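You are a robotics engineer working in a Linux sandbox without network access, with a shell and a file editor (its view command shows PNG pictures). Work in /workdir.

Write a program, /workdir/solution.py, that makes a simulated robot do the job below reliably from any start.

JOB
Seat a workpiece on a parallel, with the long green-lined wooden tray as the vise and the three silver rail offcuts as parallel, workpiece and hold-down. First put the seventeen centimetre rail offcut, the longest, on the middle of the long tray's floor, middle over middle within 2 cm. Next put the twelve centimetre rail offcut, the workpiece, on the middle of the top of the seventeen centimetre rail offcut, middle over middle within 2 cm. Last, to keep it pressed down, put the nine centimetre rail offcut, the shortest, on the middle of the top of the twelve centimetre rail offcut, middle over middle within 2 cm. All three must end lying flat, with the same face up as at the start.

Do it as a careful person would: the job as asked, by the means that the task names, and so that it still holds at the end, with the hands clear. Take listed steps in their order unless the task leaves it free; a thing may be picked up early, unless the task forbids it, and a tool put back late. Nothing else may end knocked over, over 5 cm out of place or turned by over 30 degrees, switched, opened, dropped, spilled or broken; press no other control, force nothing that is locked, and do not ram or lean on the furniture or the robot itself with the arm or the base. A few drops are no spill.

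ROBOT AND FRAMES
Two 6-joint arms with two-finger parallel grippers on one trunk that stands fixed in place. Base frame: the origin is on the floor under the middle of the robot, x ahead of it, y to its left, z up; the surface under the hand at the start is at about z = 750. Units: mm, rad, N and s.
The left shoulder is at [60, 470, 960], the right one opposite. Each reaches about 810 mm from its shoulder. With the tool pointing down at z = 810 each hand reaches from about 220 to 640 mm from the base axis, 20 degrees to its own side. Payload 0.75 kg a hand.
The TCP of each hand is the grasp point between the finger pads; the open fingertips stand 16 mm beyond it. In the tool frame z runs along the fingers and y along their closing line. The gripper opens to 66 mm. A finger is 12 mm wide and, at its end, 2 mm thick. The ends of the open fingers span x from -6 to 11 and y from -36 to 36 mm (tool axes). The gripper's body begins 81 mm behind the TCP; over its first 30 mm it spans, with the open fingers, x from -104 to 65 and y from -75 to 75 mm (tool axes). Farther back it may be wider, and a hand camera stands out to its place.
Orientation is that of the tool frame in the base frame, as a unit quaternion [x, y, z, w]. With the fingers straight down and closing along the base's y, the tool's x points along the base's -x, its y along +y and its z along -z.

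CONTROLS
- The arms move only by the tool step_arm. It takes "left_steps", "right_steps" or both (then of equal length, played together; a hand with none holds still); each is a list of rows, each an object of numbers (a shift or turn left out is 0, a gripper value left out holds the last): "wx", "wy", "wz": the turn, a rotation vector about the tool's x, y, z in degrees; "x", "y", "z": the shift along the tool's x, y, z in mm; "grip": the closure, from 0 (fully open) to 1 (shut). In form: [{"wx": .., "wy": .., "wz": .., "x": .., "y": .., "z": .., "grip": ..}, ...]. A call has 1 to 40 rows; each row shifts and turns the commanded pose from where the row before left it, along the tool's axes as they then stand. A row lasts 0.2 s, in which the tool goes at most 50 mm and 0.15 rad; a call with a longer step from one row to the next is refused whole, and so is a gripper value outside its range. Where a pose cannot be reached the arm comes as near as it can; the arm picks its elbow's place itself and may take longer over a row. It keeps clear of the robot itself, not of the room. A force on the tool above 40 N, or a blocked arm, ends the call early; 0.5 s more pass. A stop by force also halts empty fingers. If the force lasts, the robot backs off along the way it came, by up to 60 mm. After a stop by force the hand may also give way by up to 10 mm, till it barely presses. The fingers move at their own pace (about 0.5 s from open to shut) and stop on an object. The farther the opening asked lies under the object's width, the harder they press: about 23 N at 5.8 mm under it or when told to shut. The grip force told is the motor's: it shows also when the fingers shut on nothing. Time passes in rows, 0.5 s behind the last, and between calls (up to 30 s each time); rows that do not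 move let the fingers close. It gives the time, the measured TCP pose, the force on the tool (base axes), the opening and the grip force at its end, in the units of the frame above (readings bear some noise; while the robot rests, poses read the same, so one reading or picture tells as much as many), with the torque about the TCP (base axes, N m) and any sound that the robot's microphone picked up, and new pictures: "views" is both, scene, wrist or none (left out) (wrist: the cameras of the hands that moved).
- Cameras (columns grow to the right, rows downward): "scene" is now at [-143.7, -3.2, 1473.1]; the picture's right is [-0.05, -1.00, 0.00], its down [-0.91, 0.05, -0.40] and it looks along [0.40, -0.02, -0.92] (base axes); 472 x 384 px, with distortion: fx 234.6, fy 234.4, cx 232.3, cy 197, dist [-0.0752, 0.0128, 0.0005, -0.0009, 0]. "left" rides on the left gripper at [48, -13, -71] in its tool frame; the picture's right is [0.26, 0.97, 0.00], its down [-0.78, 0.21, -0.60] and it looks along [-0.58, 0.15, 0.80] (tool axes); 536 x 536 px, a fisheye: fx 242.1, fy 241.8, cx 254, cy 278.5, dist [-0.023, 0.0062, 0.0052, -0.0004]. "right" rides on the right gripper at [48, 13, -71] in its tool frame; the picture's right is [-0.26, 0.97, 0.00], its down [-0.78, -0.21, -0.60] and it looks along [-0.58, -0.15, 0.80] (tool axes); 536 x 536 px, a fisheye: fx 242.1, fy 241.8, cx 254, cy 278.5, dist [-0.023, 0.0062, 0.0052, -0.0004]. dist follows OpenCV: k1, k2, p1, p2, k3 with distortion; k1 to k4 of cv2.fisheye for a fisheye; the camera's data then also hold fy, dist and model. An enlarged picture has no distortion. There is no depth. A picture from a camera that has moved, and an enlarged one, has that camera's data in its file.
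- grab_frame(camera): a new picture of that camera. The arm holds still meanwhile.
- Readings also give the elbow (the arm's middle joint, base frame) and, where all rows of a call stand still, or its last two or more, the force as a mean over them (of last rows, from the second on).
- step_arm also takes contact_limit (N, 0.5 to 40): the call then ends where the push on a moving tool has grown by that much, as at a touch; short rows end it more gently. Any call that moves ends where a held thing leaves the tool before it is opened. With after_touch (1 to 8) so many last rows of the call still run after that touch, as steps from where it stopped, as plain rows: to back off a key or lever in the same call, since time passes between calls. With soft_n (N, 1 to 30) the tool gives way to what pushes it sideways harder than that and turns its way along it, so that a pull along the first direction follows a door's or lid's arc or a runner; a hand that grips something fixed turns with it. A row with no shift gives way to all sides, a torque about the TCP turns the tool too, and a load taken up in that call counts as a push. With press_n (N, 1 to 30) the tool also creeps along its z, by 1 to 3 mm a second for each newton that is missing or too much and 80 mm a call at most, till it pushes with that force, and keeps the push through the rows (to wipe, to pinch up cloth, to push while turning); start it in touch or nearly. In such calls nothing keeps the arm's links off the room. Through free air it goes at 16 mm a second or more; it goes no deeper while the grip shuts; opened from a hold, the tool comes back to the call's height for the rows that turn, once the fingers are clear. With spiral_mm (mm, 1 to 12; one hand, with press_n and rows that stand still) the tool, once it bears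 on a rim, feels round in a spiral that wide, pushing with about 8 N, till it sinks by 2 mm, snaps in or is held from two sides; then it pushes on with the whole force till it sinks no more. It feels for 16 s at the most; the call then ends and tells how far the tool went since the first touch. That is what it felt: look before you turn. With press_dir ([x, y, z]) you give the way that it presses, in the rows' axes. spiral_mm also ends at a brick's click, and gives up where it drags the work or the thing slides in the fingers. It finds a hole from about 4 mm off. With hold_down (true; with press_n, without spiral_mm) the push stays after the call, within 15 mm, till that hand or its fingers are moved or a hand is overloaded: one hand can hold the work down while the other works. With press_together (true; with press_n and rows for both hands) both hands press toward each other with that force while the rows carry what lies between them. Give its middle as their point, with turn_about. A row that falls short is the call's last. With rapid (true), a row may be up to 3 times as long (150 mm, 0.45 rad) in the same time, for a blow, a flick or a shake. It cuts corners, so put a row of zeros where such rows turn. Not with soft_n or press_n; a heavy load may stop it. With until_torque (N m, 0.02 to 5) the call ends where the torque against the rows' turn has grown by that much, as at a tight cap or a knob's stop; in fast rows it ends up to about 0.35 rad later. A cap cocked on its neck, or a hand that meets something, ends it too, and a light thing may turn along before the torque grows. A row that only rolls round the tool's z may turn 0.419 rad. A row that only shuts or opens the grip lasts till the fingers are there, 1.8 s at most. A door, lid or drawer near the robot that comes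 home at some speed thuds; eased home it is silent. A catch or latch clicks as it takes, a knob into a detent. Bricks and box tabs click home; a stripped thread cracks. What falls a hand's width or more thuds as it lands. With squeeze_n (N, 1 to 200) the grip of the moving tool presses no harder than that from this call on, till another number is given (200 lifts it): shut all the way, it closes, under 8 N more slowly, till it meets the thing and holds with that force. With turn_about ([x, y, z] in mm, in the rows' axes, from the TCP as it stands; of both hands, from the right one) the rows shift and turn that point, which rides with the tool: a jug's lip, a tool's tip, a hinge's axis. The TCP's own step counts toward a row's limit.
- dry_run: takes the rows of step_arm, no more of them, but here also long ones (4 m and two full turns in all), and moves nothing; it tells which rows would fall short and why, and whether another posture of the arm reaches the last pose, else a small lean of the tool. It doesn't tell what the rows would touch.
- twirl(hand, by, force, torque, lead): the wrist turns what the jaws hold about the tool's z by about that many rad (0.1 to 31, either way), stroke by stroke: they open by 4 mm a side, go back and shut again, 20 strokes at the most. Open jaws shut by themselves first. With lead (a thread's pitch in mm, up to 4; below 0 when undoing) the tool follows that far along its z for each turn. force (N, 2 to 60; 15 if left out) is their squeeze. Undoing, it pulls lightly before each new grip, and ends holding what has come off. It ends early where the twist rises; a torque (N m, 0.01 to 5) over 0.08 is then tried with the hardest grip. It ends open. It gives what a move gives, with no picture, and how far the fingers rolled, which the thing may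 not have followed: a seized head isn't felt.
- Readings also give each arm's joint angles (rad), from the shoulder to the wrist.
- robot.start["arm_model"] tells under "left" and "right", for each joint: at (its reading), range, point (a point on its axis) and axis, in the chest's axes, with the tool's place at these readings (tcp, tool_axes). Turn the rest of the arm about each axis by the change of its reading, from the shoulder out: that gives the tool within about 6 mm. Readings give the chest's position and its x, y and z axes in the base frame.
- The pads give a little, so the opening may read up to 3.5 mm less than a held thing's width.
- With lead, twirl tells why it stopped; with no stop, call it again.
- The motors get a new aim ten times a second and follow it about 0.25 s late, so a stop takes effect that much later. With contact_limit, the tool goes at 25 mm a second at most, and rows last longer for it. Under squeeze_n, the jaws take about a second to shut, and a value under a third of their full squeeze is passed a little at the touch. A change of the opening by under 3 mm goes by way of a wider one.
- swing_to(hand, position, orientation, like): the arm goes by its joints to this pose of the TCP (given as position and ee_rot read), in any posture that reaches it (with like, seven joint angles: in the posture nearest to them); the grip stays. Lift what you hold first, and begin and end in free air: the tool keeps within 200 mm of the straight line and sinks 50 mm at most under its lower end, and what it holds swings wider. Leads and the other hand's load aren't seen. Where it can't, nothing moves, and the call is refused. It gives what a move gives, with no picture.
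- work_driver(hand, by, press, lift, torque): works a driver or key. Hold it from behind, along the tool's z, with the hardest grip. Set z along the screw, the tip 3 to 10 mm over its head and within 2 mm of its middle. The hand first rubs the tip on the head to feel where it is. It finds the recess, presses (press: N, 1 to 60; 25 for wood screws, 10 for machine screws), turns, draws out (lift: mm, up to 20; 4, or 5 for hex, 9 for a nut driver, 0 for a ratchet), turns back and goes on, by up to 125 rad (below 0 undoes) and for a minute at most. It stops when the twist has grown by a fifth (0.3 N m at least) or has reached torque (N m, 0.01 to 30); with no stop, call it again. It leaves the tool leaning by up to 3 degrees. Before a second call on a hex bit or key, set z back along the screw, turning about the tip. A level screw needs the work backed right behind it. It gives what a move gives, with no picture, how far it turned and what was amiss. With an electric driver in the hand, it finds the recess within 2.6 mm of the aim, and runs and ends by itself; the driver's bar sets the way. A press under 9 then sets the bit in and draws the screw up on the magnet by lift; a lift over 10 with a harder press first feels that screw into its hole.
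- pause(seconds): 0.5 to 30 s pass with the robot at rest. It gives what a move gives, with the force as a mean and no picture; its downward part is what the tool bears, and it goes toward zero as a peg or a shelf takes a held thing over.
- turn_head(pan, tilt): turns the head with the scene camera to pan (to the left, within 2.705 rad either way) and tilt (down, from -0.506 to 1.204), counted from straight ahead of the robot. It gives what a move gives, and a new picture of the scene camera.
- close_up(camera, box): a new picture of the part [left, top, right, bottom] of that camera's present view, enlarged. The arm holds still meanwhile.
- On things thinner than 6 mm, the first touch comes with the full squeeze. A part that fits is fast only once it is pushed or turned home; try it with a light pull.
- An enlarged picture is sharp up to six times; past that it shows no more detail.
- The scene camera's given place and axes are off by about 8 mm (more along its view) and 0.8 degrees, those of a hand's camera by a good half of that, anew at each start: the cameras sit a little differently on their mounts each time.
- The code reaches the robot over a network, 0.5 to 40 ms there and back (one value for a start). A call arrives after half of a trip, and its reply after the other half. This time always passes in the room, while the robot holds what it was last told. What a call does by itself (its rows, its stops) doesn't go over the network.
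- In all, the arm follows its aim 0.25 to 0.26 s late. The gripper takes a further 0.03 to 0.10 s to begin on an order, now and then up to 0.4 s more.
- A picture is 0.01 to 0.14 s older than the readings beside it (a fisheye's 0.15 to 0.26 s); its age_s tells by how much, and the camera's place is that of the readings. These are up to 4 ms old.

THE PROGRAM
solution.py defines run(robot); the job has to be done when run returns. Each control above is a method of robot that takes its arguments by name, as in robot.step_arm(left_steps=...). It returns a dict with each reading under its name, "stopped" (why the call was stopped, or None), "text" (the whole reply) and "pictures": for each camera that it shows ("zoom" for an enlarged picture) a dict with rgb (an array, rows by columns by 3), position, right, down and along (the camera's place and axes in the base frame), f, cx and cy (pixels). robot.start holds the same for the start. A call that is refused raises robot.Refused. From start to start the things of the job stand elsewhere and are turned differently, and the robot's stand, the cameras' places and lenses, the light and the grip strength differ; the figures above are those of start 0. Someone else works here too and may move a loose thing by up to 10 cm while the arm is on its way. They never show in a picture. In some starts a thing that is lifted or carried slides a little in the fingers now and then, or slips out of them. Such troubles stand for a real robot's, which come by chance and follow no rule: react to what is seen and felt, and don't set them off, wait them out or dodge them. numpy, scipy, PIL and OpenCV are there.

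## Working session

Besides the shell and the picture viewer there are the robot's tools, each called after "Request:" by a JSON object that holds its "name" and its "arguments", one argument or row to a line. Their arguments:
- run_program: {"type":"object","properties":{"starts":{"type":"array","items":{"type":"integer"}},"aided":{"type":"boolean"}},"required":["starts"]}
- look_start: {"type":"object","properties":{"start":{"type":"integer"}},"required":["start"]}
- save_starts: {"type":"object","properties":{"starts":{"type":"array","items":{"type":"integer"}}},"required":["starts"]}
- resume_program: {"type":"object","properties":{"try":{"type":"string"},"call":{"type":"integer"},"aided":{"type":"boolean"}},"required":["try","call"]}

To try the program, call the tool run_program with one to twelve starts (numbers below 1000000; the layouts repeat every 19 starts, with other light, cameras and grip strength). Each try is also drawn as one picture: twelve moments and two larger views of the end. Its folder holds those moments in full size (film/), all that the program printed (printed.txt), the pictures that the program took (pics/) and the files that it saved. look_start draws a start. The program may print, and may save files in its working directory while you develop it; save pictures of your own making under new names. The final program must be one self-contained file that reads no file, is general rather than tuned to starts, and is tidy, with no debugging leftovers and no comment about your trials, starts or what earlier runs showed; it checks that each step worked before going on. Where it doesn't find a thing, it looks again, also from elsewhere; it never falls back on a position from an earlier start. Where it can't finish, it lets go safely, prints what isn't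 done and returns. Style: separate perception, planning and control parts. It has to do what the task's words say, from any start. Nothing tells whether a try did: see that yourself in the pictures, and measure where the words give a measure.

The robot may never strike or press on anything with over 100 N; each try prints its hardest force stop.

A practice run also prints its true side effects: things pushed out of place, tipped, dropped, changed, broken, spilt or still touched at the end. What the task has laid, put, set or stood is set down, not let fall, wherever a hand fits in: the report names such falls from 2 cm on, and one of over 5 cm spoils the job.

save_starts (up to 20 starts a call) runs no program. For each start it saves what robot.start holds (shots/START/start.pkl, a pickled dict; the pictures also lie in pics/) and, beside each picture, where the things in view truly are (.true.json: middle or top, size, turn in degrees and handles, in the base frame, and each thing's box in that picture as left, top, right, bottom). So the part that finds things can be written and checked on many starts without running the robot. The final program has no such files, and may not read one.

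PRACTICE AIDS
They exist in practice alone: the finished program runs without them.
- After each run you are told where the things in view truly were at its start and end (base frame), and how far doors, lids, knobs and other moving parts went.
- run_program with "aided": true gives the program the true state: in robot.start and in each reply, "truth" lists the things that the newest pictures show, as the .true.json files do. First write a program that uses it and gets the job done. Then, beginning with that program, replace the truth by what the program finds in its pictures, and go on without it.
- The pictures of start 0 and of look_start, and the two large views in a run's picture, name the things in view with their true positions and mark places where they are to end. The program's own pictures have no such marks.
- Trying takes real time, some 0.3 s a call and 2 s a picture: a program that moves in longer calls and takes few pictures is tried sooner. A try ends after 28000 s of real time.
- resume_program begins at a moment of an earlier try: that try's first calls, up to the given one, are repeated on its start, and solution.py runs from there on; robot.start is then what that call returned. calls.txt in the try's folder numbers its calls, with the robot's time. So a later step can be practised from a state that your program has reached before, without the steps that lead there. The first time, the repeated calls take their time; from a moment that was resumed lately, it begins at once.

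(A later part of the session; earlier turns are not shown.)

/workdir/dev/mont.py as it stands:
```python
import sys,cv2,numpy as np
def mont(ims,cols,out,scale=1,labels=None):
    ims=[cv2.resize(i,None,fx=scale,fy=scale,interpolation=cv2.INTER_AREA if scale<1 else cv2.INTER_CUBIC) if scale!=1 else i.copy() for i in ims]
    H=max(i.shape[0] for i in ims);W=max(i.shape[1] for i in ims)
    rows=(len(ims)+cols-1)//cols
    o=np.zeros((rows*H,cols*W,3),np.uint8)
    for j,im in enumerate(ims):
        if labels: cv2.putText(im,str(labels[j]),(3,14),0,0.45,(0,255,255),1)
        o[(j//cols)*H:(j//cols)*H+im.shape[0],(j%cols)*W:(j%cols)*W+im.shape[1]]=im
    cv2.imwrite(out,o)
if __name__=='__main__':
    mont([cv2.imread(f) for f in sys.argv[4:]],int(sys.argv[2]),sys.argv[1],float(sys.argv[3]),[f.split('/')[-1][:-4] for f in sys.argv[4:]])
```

Request:
{"name": "run_program", "arguments": {
  "starts": [12,35,6,11,13,14,15],
  "aided": true
}}

```text
start 12: the program ran to its end; ended at 200 s after 122 calls; force stops 0; side effects: none; picture: runs/014_start12/film.png
truly, at the start (base frame, mm): seventeen centimetre rail offcut middle [290.0, -101.0, 763.0], turned 0.0 degrees; capture tray top [434.0, -44.0, 755.0], turned -175.0 degrees; twelve centimetre rail offcut middle [314.0, -300.0, 763.0], turned -90.0 degrees; nine centimetre rail offcut middle [427.0, 140.0, 763.0], turned -90.0 degrees; capture tray middle [434.0, -44.0, 758.0], turned -175.0 degrees; clock reset button middle [571.0, -287.0, 771.0], slid to -0.0 (shut 0.0, open 3.0); clock start button middle [571.0, -248.0, 771.0], slid to -0.0 (shut 0.0, open 3.0); clock rocker middle [619.0, -270.0, 813.0], turned to -6.0 degrees (shut -6.0, open 6.0); clock minutes button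 middle [571.0, -209.0, 771.0], slid to -0.0 (shut 0.0, open 3.0); chess clock middle [613.0, -270.0, 779.0], turned -90.0 degrees; eraser middle [565.0, -135.0, 756.0], turned -15.0 degrees; battery lid middle [660.0, -270.0, 778.0], turned to -0.0 degrees (shut 0.0, open 88.0); score card middle [610.0, -40.0, 750.0], turned -86.0 degrees; sponge middle [600.0, 265.0, 766.0]; pencil middle [685.0, -40.0, 754.0], turned -96.0 degrees; rubber stamp middle [720.0, 90.0, 789.0], turned -80.0 degrees
truly, at the end (base frame, mm): seventeen centimetre rail offcut middle [436.0, -45.0, 768.0], turned 4.0 degrees; capture tray top [435.0, -44.0, 755.0], turned -175.0 degrees; twelve centimetre rail offcut middle [437.0, -44.0, 793.0], turned -176.0 degrees; nine centimetre rail offcut middle [436.0, -43.0, 818.0], turned -175.0 degrees; weighing tray middle [480.0, 420.0, 758.0], turned -90.0 degrees; clock start button middle [571.0, -248.0, 771.0], slid to -0.0 (shut 0.0, open 3.0); kitchen scale tare button middle [614.0, 365.0, 769.0], slid to -0.0 (shut 0.0, open 2.0); clock rocker middle [619.0, -270.0, 813.0], turned to -6.0 degrees (shut -6.0, open 6.0); sponge middle [600.0, 265.0, 766.0]; clock minutes button middle [571.0, -209.0, 771.0], slid to -0.0 (shut 0.0, open 3.0); chess clock middle [613.0, -270.0, 779.0], turned -90.0 degrees; black king middle [658.0, -563.0, 834.0], turned -96.0 degrees
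truly, parts that move: clock reset button slides from 0 (shut) to 3 (open) mm: -0 at the start, -0 to -0 on the way, -0 at the end; clock start button slides from 0 (shut) to 3 (open) mm: -0 at the start, -0 to -0 on the way, -0 at the end; clock rocker turns from -6 (shut) to 6 (open) degrees: -6 at the start, -6 to -6 on the way, -6 at the end; clock minutes button slides from 0 (shut) to 3 (open) mm: -0 at the start, -0 to -0 on the way, -0 at the end; battery lid turns from 0 (shut) to 88 (open) degrees: -0 at the start, -0 to -0 on the way, -0 at the end; battery lid catch slides from 0 (shut) to 9 (open) mm: 0 at the start, 0 to 0 on the way, 0 at the end; clock power switch slides from 0 (shut) to 14 (open) mm: 14 at the start, 14 to 14 on the way, 14 at the end; kitchen scale tare button slides from 0 (shut) to 2 (open) mm: -0 at the start, -0 to -0 on the way, -0 at the end
Setback: the rail is not seen under the hand.
Done: the three rails are stacked in the middle of the tray.
170r0 170r0 120r5 90l25 calls 122 pics 38 t 200 real 356

start 35: the program ran to its end; ended at 195 s after 144 calls; force stops 0; side effects: none; picture: runs/014_start35/film.png
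truly, at the start (base frame, mm): seventeen centimetre rail offcut middle [206.0, -70.0, 763.0], turned 0.0 degrees; capture tray top [330.0, -50.0, 755.0], turned 0.0 degrees; twelve centimetre rail offcut middle [283.0, -377.0, 763.0], turned -90.0 degrees; nine centimetre rail offcut middle [382.0, 171.0, 763.0], turned -90.0 degrees; clock rocker middle [519.0, -320.0, 813.0], turned to -6.0 degrees (shut -6.0, open 6.0); capture tray middle [330.0, -50.0, 758.0], turned 0.0 degrees; clock reset button middle [471.0, -337.0, 771.0], slid to -0.0 (shut 0.0, open 3.0); clock power switch middle [471.0, -385.0, 772.0], slid to 14.0 (shut 0.0, open 14.0); clock start button middle [471.0, -298.0, 771.0], slid to -0.0 (shut 0.0, open 3.0); chess clock middle [513.0, -320.0, 779.0], turned -90.0 degrees; battery lid catch middle [566.0, -358.0, 781.0], slid to 0.0 (shut 0.0, open 9.0); battery lid middle [560.0, -320.0, 778.0], turned to -0.0 degrees (shut 0.0, open 88.0); clock minutes button middle [471.0, -259.0, 771.0], slid to -0.0 (shut 0.0, open 3.0); score card middle [510.0, -90.0, 750.0], turned -86.0 degrees; eraser middle [465.0, -185.0, 756.0], turned -15.0 degrees; sponge middle [500.0, 215.0, 766.0]
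truly, at the end (base frame, mm): seventeen centimetre rail offcut middle [331.0, -48.0, 768.0], turned 0.0 degrees; capture tray top [330.0, -50.0, 755.0], turned 0.0 degrees; twelve centimetre rail offcut middle [283.0, -377.0, 763.0], turned -90.0 degrees; nine centimetre rail offcut middle [382.0, 171.0, 763.0], turned -90.0 degrees; weighing tray middle [380.0, 370.0, 758.0], turned -90.0 degrees; clock rocker middle [519.0, -320.0, 813.0], turned to -6.0 degrees (shut -6.0, open 6.0); clock minutes button middle [471.0, -259.0, 771.0], slid to -0.0 (shut 0.0, open 3.0); kitchen scale tare button middle [514.0, 315.0, 769.0], slid to -0.0 (shut 0.0, open 2.0); chess clock middle [513.0, -320.0, 779.0], turned -90.0 degrees; battery lid middle [560.0, -320.0, 778.0], turned to -0.0 degrees (shut 0.0, open 88.0); sponge middle [500.0, 215.0, 766.0]; eraser middle [465.0, -185.0, 756.0], turned -15.0 degrees; black king middle [558.0, -613.0, 834.0], turned -96.0 degrees; kitchen scale middle [600.0, 370.0, 759.0], turned -90.0 degrees; black pawn middle [613.0, -562.0, 813.0], turned -90.0 degrees; capture tray middle [330.0, -50.0, 758.0], turned 0.0 degrees
truly, parts that move: clock rocker turns from -6 (shut) to 6 (open) degrees: -6 at the start, -6 to -6 on the way, -6 at the end; clock reset button slides from 0 (shut) to 3 (open) mm: -0 at the start, -0 to -0 on the way, -0 at the end; clock power switch slides from 0 (shut) to 14 (open) mm: 14 at the start, 14 to 14 on the way, 14 at the end; clock start button slides from 0 (shut) to 3 (open) mm: -0 at the start, -0 to -0 on the way, -0 at the end; battery lid catch slides from 0 (shut) to 9 (open) mm: 0 at the start, 0 to 0 on the way, 0 at the end; battery lid turns from 0 (shut) to 88 (open) degrees: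 -0 at the start, -0 to -0 on the way, -0 at the end; clock minutes button slides from 0 (shut) to 3 (open) mm: -0 at the start, -0 to -0 on the way, -0 at the end; kitchen scale tare button slides from 0 (shut) to 2 (open) mm: -0 at the start, -0 to -0 on the way, -0 at the end
Setback: something holds the right hand up.
Setback: the right arm has no way to move the rail.
Setback: the left hand cannot look at [ 281. -389.].
Setback: the left hand cannot look at [ 280. -384.].
Setback: the left hand cannot look at [ 280. -384.].
Setback: the left hand cannot look at [ 280. -384.].
Setback: the left hand cannot look at [ 280. -384.].
Setback: the left hand cannot look at [ 280. -384.].
Setback: the left hand cannot look at [ 280. -384.].
Not done: the 120 mm rail is not seated.
Not done: the 90 mm rail is not seated.
170r0L-20 170r0L-25 calls 144 pics 59 t 195 real 359

start 6: the program ran to its end; ended at 175 s after 109 calls; force stops 0; side effects: none; picture: runs/014_start6/film.png
truly, at the start (base frame, mm): seventeen centimetre rail offcut middle [283.0, -133.0, 763.0], turned 0.0 degrees; capture tray top [386.0, -120.0, 755.0], turned 5.0 degrees; twelve centimetre rail offcut middle [370.0, -307.0, 763.0], turned -90.0 degrees; nine centimetre rail offcut middle [378.0, 134.0, 763.0], turned -90.0 degrees; capture tray middle [386.0, -120.0, 758.0], turned 5.0 degrees; clock rocker middle [569.0, -320.0, 813.0], turned to -6.0 degrees (shut -6.0, open 6.0); clock start button middle [521.0, -298.0, 771.0], slid to -0.0 (shut 0.0, open 3.0); clock minutes button middle [521.0, -259.0, 771.0], slid to -0.0 (shut 0.0, open 3.0); clock reset button middle [521.0, -337.0, 771.0], slid to -0.0 (shut 0.0, open 3.0); clock power switch middle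 [521.0, -385.0, 772.0], slid to 14.0 (shut 0.0, open 14.0); chess clock middle [563.0, -320.0, 779.0], turned -90.0 degrees; eraser middle [515.0, -185.0, 756.0], turned -15.0 degrees; score card middle [560.0, -90.0, 750.0], turned -86.0 degrees; sponge middle [550.0, 215.0, 766.0]; battery lid middle [610.0, -320.0, 778.0], turned to -0.0 degrees (shut 0.0, open 88.0); rubber stamp middle [670.0, 40.0, 789.0], turned -80.0 degrees
truly, at the end (base frame, mm): seventeen centimetre rail offcut middle [387.0, -119.0, 768.0], turned 6.0 degrees; capture tray top [386.0, -120.0, 755.0], turned 5.0 degrees; twelve centimetre rail offcut middle [388.0, -119.0, 793.0], turned 7.0 degrees; nine centimetre rail offcut middle [390.0, -118.0, 818.0], turned -173.0 degrees; weighing tray middle [430.0, 370.0, 758.0], turned -90.0 degrees; clock reset button middle [521.0, -337.0, 771.0], slid to -0.0 (shut 0.0, open 3.0); clock rocker middle [569.0, -320.0, 813.0], turned to -6.0 degrees (shut -6.0, open 6.0); clock start button middle [521.0, -298.0, 771.0], slid to -0.0 (shut 0.0, open 3.0); clock minutes button middle [521.0, -259.0, 771.0], slid to -0.0 (shut 0.0, open 3.0); kitchen scale tare button middle [564.0, 315.0, 769.0], slid to -0.0 (shut 0.0, open 2.0); chess clock middle [563.0, -320.0, 779.0], turned -90.0 degrees; capture tray middle [386.0, -120.0, 758.0], turned 5.0 degrees; sponge middle [550.0, 215.0, 766.0]; battery lid middle [610.0, -320.0, 778.0], turned to -0.0 degrees (shut 0.0, open 88.0); eraser middle [515.0, -185.0, 756.0], turned -15.0 degrees; black king middle [608.0, -613.0, 834.0], turned -96.0 degrees
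truly, parts that move: clock rocker turns from -6 (shut) to 6 (open) degrees: -6 at the start, -6 to -6 on the way, -6 at the end; clock start button slides from 0 (shut) to 3 (open) mm: -0 at the start, -0 to -0 on the way, -0 at the end; clock minutes button slides from 0 (shut) to 3 (open) mm: -0 at the start, -0 to -0 on the way, -0 at the end; clock reset button slides from 0 (shut) to 3 (open) mm: -0 at the start, -0 to -0 on the way, -0 at the end; clock power switch slides from 0 (shut) to 14 (open) mm: 14 at the start, 14 to 14 on the way, 14 at the end; battery lid turns from 0 (shut) to 88 (open) degrees: -0 at the start, -0 to -0 on the way, -0 at the end; kitchen scale tare button slides from 0 (shut) to 2 (open) mm: -0 at the start, -0 to -0 on the way, -0 at the end; battery lid catch slides from 0 (shut) to 9 (open) mm: 0 at the start, 0 to 0 on the way, 0 at the end
Done: the three rails are stacked in the middle of the tray.
170r0 120r0 90l30 calls 109 pics 31 t 175 real 328

start 11: the program ran to its end; ended at 179 s after 110 calls; force stops 0; side effects: none; picture: runs/014_start11/film.png
truly, at the start (base frame, mm): seventeen centimetre rail offcut middle [232.0, 87.0, 763.0], turned 0.0 degrees; capture tray top [368.0, -45.0, 755.0], turned -163.0 degrees; twelve centimetre rail offcut middle [383.0, -283.0, 763.0], turned -90.0 degrees; nine centimetre rail offcut middle [292.0, 246.0, 763.0], turned -90.0 degrees; capture tray middle [368.0, -45.0, 758.0], turned -163.0 degrees; eraser middle [515.0, -135.0, 756.0], turned -15.0 degrees; clock minutes button middle [521.0, -209.0, 771.0], slid to -0.0 (shut 0.0, open 3.0); clock start button middle [521.0, -248.0, 771.0], slid to -0.0 (shut 0.0, open 3.0); score card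 middle [560.0, -40.0, 750.0], turned -86.0 degrees; clock rocker middle [569.0, -270.0, 813.0], turned to -6.0 degrees (shut -6.0, open 6.0); clock reset button middle [521.0, -287.0, 771.0], slid to -0.0 (shut 0.0, open 3.0); chess clock middle [563.0, -270.0, 779.0], turned -90.0 degrees; sponge middle [550.0, 265.0, 766.0]; clock power switch middle [521.0, -335.0, 772.0], slid to 14.0 (shut 0.0, open 14.0); battery lid middle [610.0, -270.0, 778.0], turned to -0.0 degrees (shut 0.0, open 88.0); pencil middle [635.0, -40.0, 754.0], turned -96.0 degrees
truly, at the end (base frame, mm): seventeen centimetre rail offcut middle [369.0, -44.0, 768.0], turned 17.0 degrees; capture tray top [368.0, -45.0, 755.0], turned -163.0 degrees; twelve centimetre rail offcut middle [369.0, -43.0, 793.0], turned 17.0 degrees; nine centimetre rail offcut middle [370.0, -44.0, 818.0], turned 17.0 degrees; weighing tray middle [430.0, 420.0, 758.0], turned -90.0 degrees; clock reset button middle [521.0, -287.0, 771.0], slid to -0.0 (shut 0.0, open 3.0); clock rocker middle [569.0, -270.0, 813.0], turned to -6.0 degrees (shut -6.0, open 6.0); kitchen scale tare button middle [564.0, 365.0, 769.0], slid to -0.0 (shut 0.0, open 2.0); clock start button middle [521.0, -248.0, 771.0], slid to -0.0 (shut 0.0, open 3.0); sponge middle [550.0, 265.0, 766.0]; clock minutes button middle [521.0, -209.0, 771.0], slid to -0.0 (shut 0.0, open 3.0); chess clock middle [563.0, -270.0, 779.0], turned -90.0 degrees; black king middle [608.0, -563.0, 834.0], turned -96.0 degrees; battery lid middle [610.0, -270.0, 778.0], turned to -0.0 degrees (shut 0.0, open 88.0); eraser middle [515.0, -135.0, 756.0], turned -15.0 degrees; kitchen scale middle [650.0, 420.0, 759.0], turned -90.0 degrees
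truly, parts that move: clock minutes button slides from 0 (shut) to 3 (open) mm: -0 at the start, -0 to -0 on the way, -0 at the end; clock start button slides from 0 (shut) to 3 (open) mm: -0 at the start, -0 to -0 on the way, -0 at the end; clock rocker turns from -6 (shut) to 6 (open) degrees: -6 at the start, -6 to -6 on the way, -6 at the end; clock reset button slides from 0 (shut) to 3 (open) mm: -0 at the start, -0 to -0 on the way, -0 at the end; clock power switch slides from 0 (shut) to 14 (open) mm: 14 at the start, 14 to 14 on the way, 14 at the end; battery lid turns from 0 (shut) to 88 (open) degrees: -0 at the start, -0 to -0 on the way, -0 at the end; battery lid catch slides from 0 (shut) to 9 (open) mm: 0 at the start, 0 to 0 on the way, 0 at the end; kitchen scale tare button slides from 0 (shut) to 2 (open) mm: -0 at the start, -0 to -0 on the way, -0 at the end
Done: the three rails are stacked in the middle of the tray.
170r5 120r0 90l10 calls 110 pics 33 t 179 real 331

start 13: the program ran to its end; ended at 371 s after 215 calls; force stops 0; side effects: none; picture: runs/014_start13/film.png
truly, at the start (base frame, mm): seventeen centimetre rail offcut middle [336.0, -73.0, 763.0], turned 0.0 degrees; capture tray top [435.0, 20.0, 755.0], turned -176.0 degrees; twelve centimetre rail offcut middle [307.0, -211.0, 763.0], turned -90.0 degrees; nine centimetre rail offcut middle [412.0, 352.0, 763.0], turned -90.0 degrees; capture tray middle [435.0, 20.0, 758.0], turned -176.0 degrees; clock minutes button middle [571.0, -159.0, 771.0], slid to -0.0 (shut 0.0, open 3.0); eraser middle [565.0, -85.0, 756.0], turned -15.0 degrees; clock rocker middle [619.0, -220.0, 813.0], turned to -6.0 degrees (shut -6.0, open 6.0); chess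 clock middle [613.0, -220.0, 779.0], turned -90.0 degrees; score card middle [610.0, 10.0, 750.0], turned -86.0 degrees; sponge middle [600.0, 315.0, 766.0]
truly, at the end (base frame, mm): seventeen centimetre rail offcut middle [435.0, 20.0, 768.0], turned 4.0 degrees; capture tray top [435.0, 20.0, 755.0], turned -176.0 degrees; twelve centimetre rail offcut middle [435.0, 17.0, 793.0], turned -176.0 degrees; nine centimetre rail offcut middle [434.0, 15.0, 818.0], turned -176.0 degrees; weighing tray middle [480.0, 470.0, 758.0], turned -90.0 degrees; sponge middle [600.0, 315.0, 766.0]; kitchen scale tare button middle [614.0, 415.0, 769.0], slid to -0.0 (shut 0.0, open 2.0); clock reset button middle [571.0, -237.0, 771.0], slid to -0.0 (shut 0.0, open 3.0); clock start button middle [571.0, -198.0, 771.0], slid to -0.0 (shut 0.0, open 3.0); clock rocker middle [619.0, -220.0, 813.0], turned to -6.0 degrees (shut -6.0, open 6.0); black king middle [658.0, -513.0, 834.0], turned -96.0 degrees; chess clock middle [613.0, -220.0, 779.0], turned -90.0 degrees; clock minutes button middle [571.0, -159.0, 771.0], slid to -0.0 (shut 0.0, open 3.0)
truly, parts that move: clock minutes button slides from 0 (shut) to 3 (open) mm: -0 at the start, -0 to -0 on the way, -0 at the end; clock rocker turns from -6 (shut) to 6 (open) degrees: -6 at the start, -6 to -6 on the way, -6 at the end; clock power switch slides from 0 (shut) to 14 (open) mm: 14 at the start, 14 to 14 on the way, 14 at the end; clock reset button slides from 0 (shut) to 3 (open) mm: -0 at the start, -0 to -0 on the way, -0 at the end; clock start button slides from 0 (shut) to 3 (open) mm: -0 at the start, -0 to -0 on the way, -0 at the end; kitchen scale tare button slides from 0 (shut) to 2 (open) mm: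 -0 at the start, -0 to -0 on the way, -0 at the end; battery lid turns from 0 (shut) to 88 (open) degrees: -0 at the start, -0 to -0 on the way, -0 at the end; ink pad lid turns from 0 (shut) to 130 (open) degrees: -0 at the start, -0 to -0 on the way, -0 at the end
Setback: the rail is not seen under the hand.
Setback: the rail is not seen under the hand.
Setback: the rail is not seen under the hand.
Setback: the rail is not seen under the hand.
Setback: the rail is not seen under the hand.
Done: the three rails are stacked in the middle of the tray.
170l15 120r15 120r15 120r15 120r15 120r15 120r15 90l10 calls 215 pics 81 t 371 real 604

start 14: the program ran to its end; ended at 292 s after 188 calls; force stops 0; side effects: none; picture: runs/014_start14/film.png
truly, at the start (base frame, mm): seventeen centimetre rail offcut middle [254.0, -118.0, 763.0], turned 0.0 degrees; capture tray top [400.0, 37.0, 755.0], turned 176.0 degrees; twelve centimetre rail offcut middle [412.0, -351.0, 763.0], turned -90.0 degrees; nine centimetre rail offcut middle [308.0, 205.0, 763.0], turned -90.0 degrees; clock minutes button middle [521.0, -259.0, 771.0], slid to -0.0 (shut 0.0, open 3.0); capture tray middle [400.0, 37.0, 758.0], turned 176.0 degrees; clock start button middle [521.0, -298.0, 771.0], slid to -0.0 (shut 0.0, open 3.0); eraser middle [515.0, -185.0, 756.0], turned -15.0 degrees; clock rocker middle [569.0, -320.0, 813.0], turned to -6.0 degrees (shut -6.0, open 6.0); clock reset button middle [521.0, -337.0, 771.0], slid to -0.0 (shut 0.0, open 3.0); chess clock middle [563.0, -320.0, 779.0], turned -90.0 degrees; score card middle [560.0, -90.0, 750.0], turned -86.0 degrees; battery lid middle [610.0, -320.0, 778.0], turned to -0.0 degrees (shut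 0.0, open 88.0); sponge middle [550.0, 215.0, 766.0]; pencil middle [635.0, -90.0, 754.0], turned -96.0 degrees; weighing tray middle [430.0, 370.0, 758.0], turned -90.0 degrees
truly, at the end (base frame, mm): seventeen centimetre rail offcut middle [264.0, -121.0, 763.0], turned 0.0 degrees; capture tray top [400.0, 37.0, 755.0], turned 176.0 degrees; twelve centimetre rail offcut middle [412.0, -351.0, 763.0], turned -90.0 degrees; nine centimetre rail offcut middle [308.0, 205.0, 763.0], turned -90.0 degrees; weighing tray middle [430.0, 370.0, 758.0], turned -90.0 degrees; clock reset button middle [521.0, -337.0, 771.0], slid to -0.0 (shut 0.0, open 3.0); clock rocker middle [569.0, -320.0, 813.0], turned to -6.0 degrees (shut -6.0, open 6.0); kitchen scale tare button middle [564.0, 315.0, 769.0], slid to -0.0 (shut 0.0, open 2.0); chess clock middle [563.0, -320.0, 779.0], turned -90.0 degrees; sponge middle [550.0, 215.0, 766.0]; battery lid middle [610.0, -320.0, 778.0], turned to -0.0 degrees (shut 0.0, open 88.0); eraser middle [515.0, -185.0, 756.0], turned -15.0 degrees; kitchen scale middle [650.0, 370.0, 759.0], turned -90.0 degrees
truly, parts that move: clock minutes button slides from 0 (shut) to 3 (open) mm: -0 at the start, -0 to -0 on the way, -0 at the end; clock start button slides from 0 (shut) to 3 (open) mm: -0 at the start, -0 to -0 on the way, -0 at the end; clock rocker turns from -6 (shut) to 6 (open) degrees: -6 at the start, -6 to -6 on the way, -6 at the end; clock reset button slides from 0 (shut) to 3 (open) mm: -0 at the start, -0 to -0 on the way, -0 at the end; battery lid turns from 0 (shut) to 88 (open) degrees: -0 at the start, -0 to -0 on the way, -0 at the end; kitchen scale tare button slides from 0 (shut) to 2 (open) mm: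 -0 at the start, -0 to -0 on the way, -0 at the end; clock power switch slides from 0 (shut) to 14 (open) mm: 14 at the start, 14 to 14 on the way, 14 at the end; battery lid catch slides from 0 (shut) to 9 (open) mm: 0 at the start, 0 to 0 on the way, 0 at the end
Setback: the rail does not sit in the fingers as it should.
Setback: the rail does not sit in the fingers as it should.
Setback: the rail does not sit in the fingers as it should.
Setback: the rail does not sit in the fingers as it should.
Setback: the rail does not sit in the fingers as it should.
Not done: the 170 mm rail is not seated.
Not done: the 120 mm rail is not seated.
Not done: the 90 mm rail is not seated.
170r20 170l15 170l15 170l15 170l15 calls 188 pics 57 t 292 real 493

start 15: the program ran to its end; ended at 256 s after 154 calls; force stops 0; side effects: none; picture: runs/014_start15/film.png
truly, at the start (base frame, mm): seventeen centimetre rail offcut middle [274.0, 26.0, 763.0], turned 0.0 degrees; capture tray top [379.0, 26.0, 755.0], turned -7.0 degrees; twelve centimetre rail offcut middle [274.0, -198.0, 763.0], turned -90.0 degrees; nine centimetre rail offcut middle [284.0, 243.0, 763.0], turned -90.0 degrees; capture tray middle [379.0, 26.0, 758.0], turned -7.0 degrees; clock rocker middle [569.0, -220.0, 813.0], turned to -6.0 degrees (shut -6.0, open 6.0); clock reset button middle [521.0, -237.0, 771.0], slid to -0.0 (shut 0.0, open 3.0); eraser middle [515.0, -85.0, 756.0], turned -15.0 degrees; clock power switch middle [521.0, -285.0, 772.0], slid to 14.0 (shut 0.0, open 14.0); chess clock middle [563.0, -220.0, 779.0], turned -90.0 degrees; battery lid middle [610.0, -220.0, 778.0], turned to -0.0 degrees (shut 0.0, open 88.0); score card middle [560.0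, 10.0, 750.0], turned -86.0 degrees; sponge middle [550.0, 315.0, 766.0]; rubber stamp middle [670.0, 140.0, 789.0], turned -80.0 degrees; pencil middle [635.0, 10.0, 754.0], turned -96.0 degrees
truly, at the end (base frame, mm): seventeen centimetre rail offcut middle [379.0, 24.0, 768.0], turned -7.0 degrees; capture tray top [379.0, 26.0, 755.0], turned -7.0 degrees; twelve centimetre rail offcut middle [380.0, 25.0, 793.0], turned -6.0 degrees; nine centimetre rail offcut middle [382.0, 23.0, 818.0], turned -6.0 degrees; weighing tray middle [430.0, 470.0, 758.0], turned -90.0 degrees; kitchen scale tare button middle [564.0, 415.0, 769.0], slid to -0.0 (shut 0.0, open 2.0); sponge middle [550.0, 315.0, 766.0]; clock reset button middle [521.0, -237.0, 771.0], slid to -0.0 (shut 0.0, open 3.0); clock rocker middle [569.0, -220.0, 813.0], turned to -6.0 degrees (shut -6.0, open 6.0); black king middle [608.0, -513.0, 834.0], turned -96.0 degrees; chess clock middle [563.0, -220.0, 779.0], turned -90.0 degrees; black pawn middle [663.0, -462.0, 813.0], turned -90.0 degrees; kitchen scale middle [650.0, 470.0, 759.0], turned -90.0 degrees
truly, parts that move: clock rocker turns from -6 (shut) to 6 (open) degrees: -6 at the start, -6 to -6 on the way, -6 at the end; clock reset button slides from 0 (shut) to 3 (open) mm: -0 at the start, -0 to -0 on the way, -0 at the end; clock power switch slides from 0 (shut) to 14 (open) mm: 14 at the start, 14 to 14 on the way, 14 at the end; battery lid turns from 0 (shut) to 88 (open) degrees: -0 at the start, -0 to -0 on the way, -0 at the end; kitchen scale tare button slides from 0 (shut) to 2 (open) mm: -0 at the start, -0 to -0 on the way, -0 at the end; clock start button slides from 0 (shut) to 3 (open) mm: -0 at the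 start, -0 to -0 on the way, -0 at the end; clock minutes button slides from 0 (shut) to 3 (open) mm: -0 at the start, -0 to -0 on the way, -0 at the end; battery lid catch slides from 0 (shut) to 9 (open) mm: 0 at the start, 0 to 0 on the way, 0 at the end
Setback: the rail is not seen under the hand.
Setback: the left arm was stopped (stopped in row 25 (left hand): the held thing left the tool; the commanded pose is now the measured one).
Done: the three rails are stacked in the middle of the tray.
170l0 170l0 120r10 90l5 90l5 calls 154 pics 49 t 256 real 453
```

```bash
cd /workdir; grep -v '^   [cd]' runs/014_start14/trace.txt | cut -c1-165 | head -48
```

```text
  #1 tray [399.3  32.6 758.9] h86.2 p-0.1 si1.00/1.00 en1.00/1.00 true [400.0, 37.0, 758.0] 176.0
  #1 find [170, 120, 90] 170 [ 256.3 -122.9  765.5] h90.5 p-0.1 true [254.0, -118.0, 763.0] 0.0; 90 [309.6 200.2 761. ] h0.4 p0.1 true [308.0, 205.0, 763.0] -90.0
  #2 find [120] 120 [ 410.2 -350.8  775.3] h0.1 p0.0 true [412.0, -351.0, 763.0] -90.0
  #3 find [] 
  #4 fingers [2.4 0.5 5.9]
  #4 tray [404.   34.8 755. ] h82.8 p0.0 tilt [ 1.  -0.6] rise 8.3 si1.00/1.00 en1.00/0.91 true [400.0, 37.0, 758.0] 176.0
  #5 find [170] 170 [ 256.6 -123.   763. ] h87.0 p-1.9 true [254.0, -118.0, 763.0] 0.0
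PLAN 170 right pitch 20 lean 0 [ 256.6 -123.   763. ] h-93.0 p0.0 -> [404.   34.8 767.5] h82.8 p0.0
  #6 find [170] 170 [ 258.  -123.2  764. ] h87.2 p-0.1 true [254.0, -118.0, 763.0] 0.0
  #7 find [170] 170 [ 257.5 -123.8  764.2] h87.4 p-0.4 true [254.0, -118.0, 763.0] 0.0
  #8 find [170] 
  #8 trackH 170 [ 257.3 -123.7  764.2] h-92.6 p0.3 d [-0.  -0.2 -0. ] si1.00/0.9 sl0.97/1.0 fr1.00/1.0 ba0.00/0.0 true [254.0, -118.0, 763.0] 0.0
  #9 trackH 170 None d None si1.00/0.6 sl0.97/1.0 fr0.00/0.9 ba0.00/0.0 true [252.0, -121.0, 782.0] 0.0 TILT1
PRINT Setback: the rail does not sit in the fingers as it should.
  #10 fingers [ 3.6  1.  -3.4]
  #10 tray [397.6  30.5 755. ] h88.0 p0.0 tilt [2.1 2. ] rise -4.6 si1.00/0.98 en1.00/0.83 true [400.0, 37.0, 758.0] 176.0
  #10 trackS 170 None d None si0.00/1.0 sl0.00/1.0 fr0.00/1.0 ba0.38/1.0 true [255.0, -113.0, 763.0] 0.0
  #10 find [170] 
  #12 tray [399.4  32.6 758.8] h86.2 p-0.1 si1.00/1.00 en1.00/1.00 true [400.0, 37.0, 758.0] 176.0
  #12 find [170, 120, 90] 170 [ 257.6 -117.8  765.5] h90.0 p-0.0 true [255.0, -113.0, 763.0] 0.0; 90 [309.6 200.2 761.1] h0.4 p0.1 true [308.0, 205.0, 763.0] -90.0
  #13 find [120] 120 [ 410.1 -350.8  775.4] h0.1 p-0.0 true [412.0, -351.0, 763.0] -90.0
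  #14 find [] 
  #15 tray [395.9  30.5 755. ] h88.1 p0.0 tilt [2.3 2.3] rise -4.2 si1.00/0.99 en1.00/0.88 true [400.0, 37.0, 758.0] 176.0
  #16 find [170] 
  #17 find [170] 170 [ 244.5 -121.7  768.8] h91.8 p0.2 true [255.0, -113.0, 763.0] 0.0
PLAN 170 left pitch 15 lean 0 [ 244.5 -121.7  768.8] h-88.2 p0.0 -> [395.9  30.5 767.5] h-91.9 p0.0
  #18 find [170] 170 [ 249.5 -120.1  762.8] h91.6 p-1.8 true [255.0, -113.0, 763.0] 0.0
  #19 find [170] 
  #19 trackL 170 [ 249.7 -118.2  763.6] h-88.7 p2.0 d [-1.8  0.3  0.8] si0.94/1.0 sl0.93/1.0 fr1.00/1.0 ba0.00/0.0 true [255.0, -113.0, 763.0] 0.0
  #20 find [170] 
  #20 trackH 170 [ 250.4 -118.3  763.7] h-88.7 p1.7 d [0.  0.6 0.1] si0.97/0.9 sl0.92/0.9 fr1.00/1.0 ba0.00/0.0 true [255.0, -113.0, 763.0] 0.0
  #21 trackH 170 None d None si1.00/0.5 sl0.91/0.9 fr0.00/0.8 ba0.00/0.0 true [255.0, -112.0, 798.0] -1.0 TILT1
PRINT Setback: the rail does not sit in the fingers as it should.
  #22 tray [396.1  30.9 755. ] h88.1 p0.0 tilt [2.4 2.2] rise -4.6 si1.00/1.00 en1.00/0.88 true [400.0, 37.0, 758.0] 176.0
  #22 trackS 170 None d None si0.00/1.0 sl0.00/1.0 fr0.00/1.0 ba0.00/1.0 true [257.0, -116.0, 763.0] 0.0
  #22 find [170] 
  #24 tray [399.3  32.6 758.9] h86.2 p-0.1 si1.00/1.00 en1.00/1.00 true [400.0, 37.0, 758.0] 176.0
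  #24 find [170, 120, 90] 170 [ 259.8 -120.5  765.3] h90.0 p-0.1 true [257.0, -116.0, 763.0] 0.0; 90 [309.5 200.2 761.2] h0.4 p0.1 true [308.0, 205.0, 763.0] -90.0
  #25 find [120] 120 [ 410.1 -350.8  775.4] h0.1 p-0.0 true [412.0, -351.0, 763.0] -90.0
  #26 find [] 
  #27 tray [396.   30.6 755. ] h88.1 p0.0 tilt [2.3 2.3] rise -4.4 si1.00/0.99 en1.00/0.88 true [400.0, 37.0, 758.0] 176.0
  #28 find [170] 170 [ 248.  -125.3  766.2] h91.9 p0.1 true [257.0, -116.0, 763.0] 0.0
PLAN 170 left pitch 15 lean 0 [ 248.  -125.3  766.2] h-88.1 p0.0 -> [396.   30.6 767.5] h-91.9 p0.0
  #29 find [170] 170 [ 252.  -123.1  762.5] h91.6 p-1.7 true [257.0, -116.0, 763.0] 0.0
  #30 find [170] 
  #30 trackL 170 [ 251.9 -121.6  763.3] h-88.6 p1.9 d [-1.5 -0.   0.9] si0.91/1.0 sl0.96/1.0 fr1.00/1.0 ba0.00/0.0 true [257.0, -116.0, 763.0] 0.0
  #31 find [170] 
  #31 trackH 170 [ 252.4 -121.6  763.2] h-88.6 p1.7 d [ 0.   0.5 -0.1] si0.90/0.9 sl0.92/0.9 fr1.00/1.0 ba0.00/0.0 true [257.0, -116.0, 763.0] 0.0
```

```bash
cd /workdir && for s in 12 13 15; do echo == $s; grep -v '^   [cd]' runs/014_start$s/trace.txt | cut -c1-165 | grep -B3 'not seen under' | head -12; done
```

```text
== 12
PLAN 170 right pitch 0 lean 0 [275.9 -91.6 762.5] h91.7 p0.0 -> [420.3 -36.4 767.5] h95.7 p0.0
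  #6 find [170] 
  #6 trackL 170 None d None si0.38/1.0 sl0.51/1.0 fr0.00/1.0 ba0.00/0.0 true [304.0, -161.0, 763.0] 0.0
PRINT Setback: the rail is not seen under the hand.
== 13
  #17 find [120] 120 [ 304.1 -209.4  753.2] h-1.7 p1.1 true [307.0, -211.0, 763.0] -90.0
  #18 find [120] 
  #18 trackL 120 None d None si0.41/1.0 sl0.86/1.0 fr0.00/1.0 ba1.00/1.0 true [307.0, -211.0, 763.0] -90.0
PRINT Setback: the rail is not seen under the hand.
--
  #26 find [120] 120 [ 303.9 -209.6  754.7] h-1.7 p0.8 true [307.0, -211.0, 763.0] -90.0
  #27 find [120] 
  #27 trackL 120 None d None si0.43/1.0 sl0.64/1.0 fr0.00/1.0 ba1.00/1.0 true [307.0, -211.0, 763.0] -90.0
PRINT Setback: the rail is not seen under the hand.
--
  #35 find [120] 120 [ 303.6 -209.4  754.7] h-1.7 p0.7 true [307.0, -211.0, 763.0] -90.0
  #36 find [120] 
== 15
PLAN 170 left pitch 0 lean 0 [280.4  29.  762.8] h-89.8 p0.0 -> [383.4  27.6 767.5] h-95.9 p0.0
  #6 find [170] 
  #6 trackL 170 None d None si0.38/0.9 sl0.33/1.0 fr0.00/0.5 ba0.25/0.5 true [245.0, 118.0, 763.0] 0.0
PRINT Setback: the rail is not seen under the hand.
```

```bash
cd /workdir && python dev/show.py 014_start14 1.05 8 9 21 && cp dev/a.png dev/b.png && python dev/show.py 014_start13 1.05 17 18 27 && python -c "
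import cv2,numpy as np
cv2.imwrite('dev/a.png',np.vstack([cv2.imread('dev/b.png'),cv2.imread('dev/a.png')]))"
```

```text
(no output)
```

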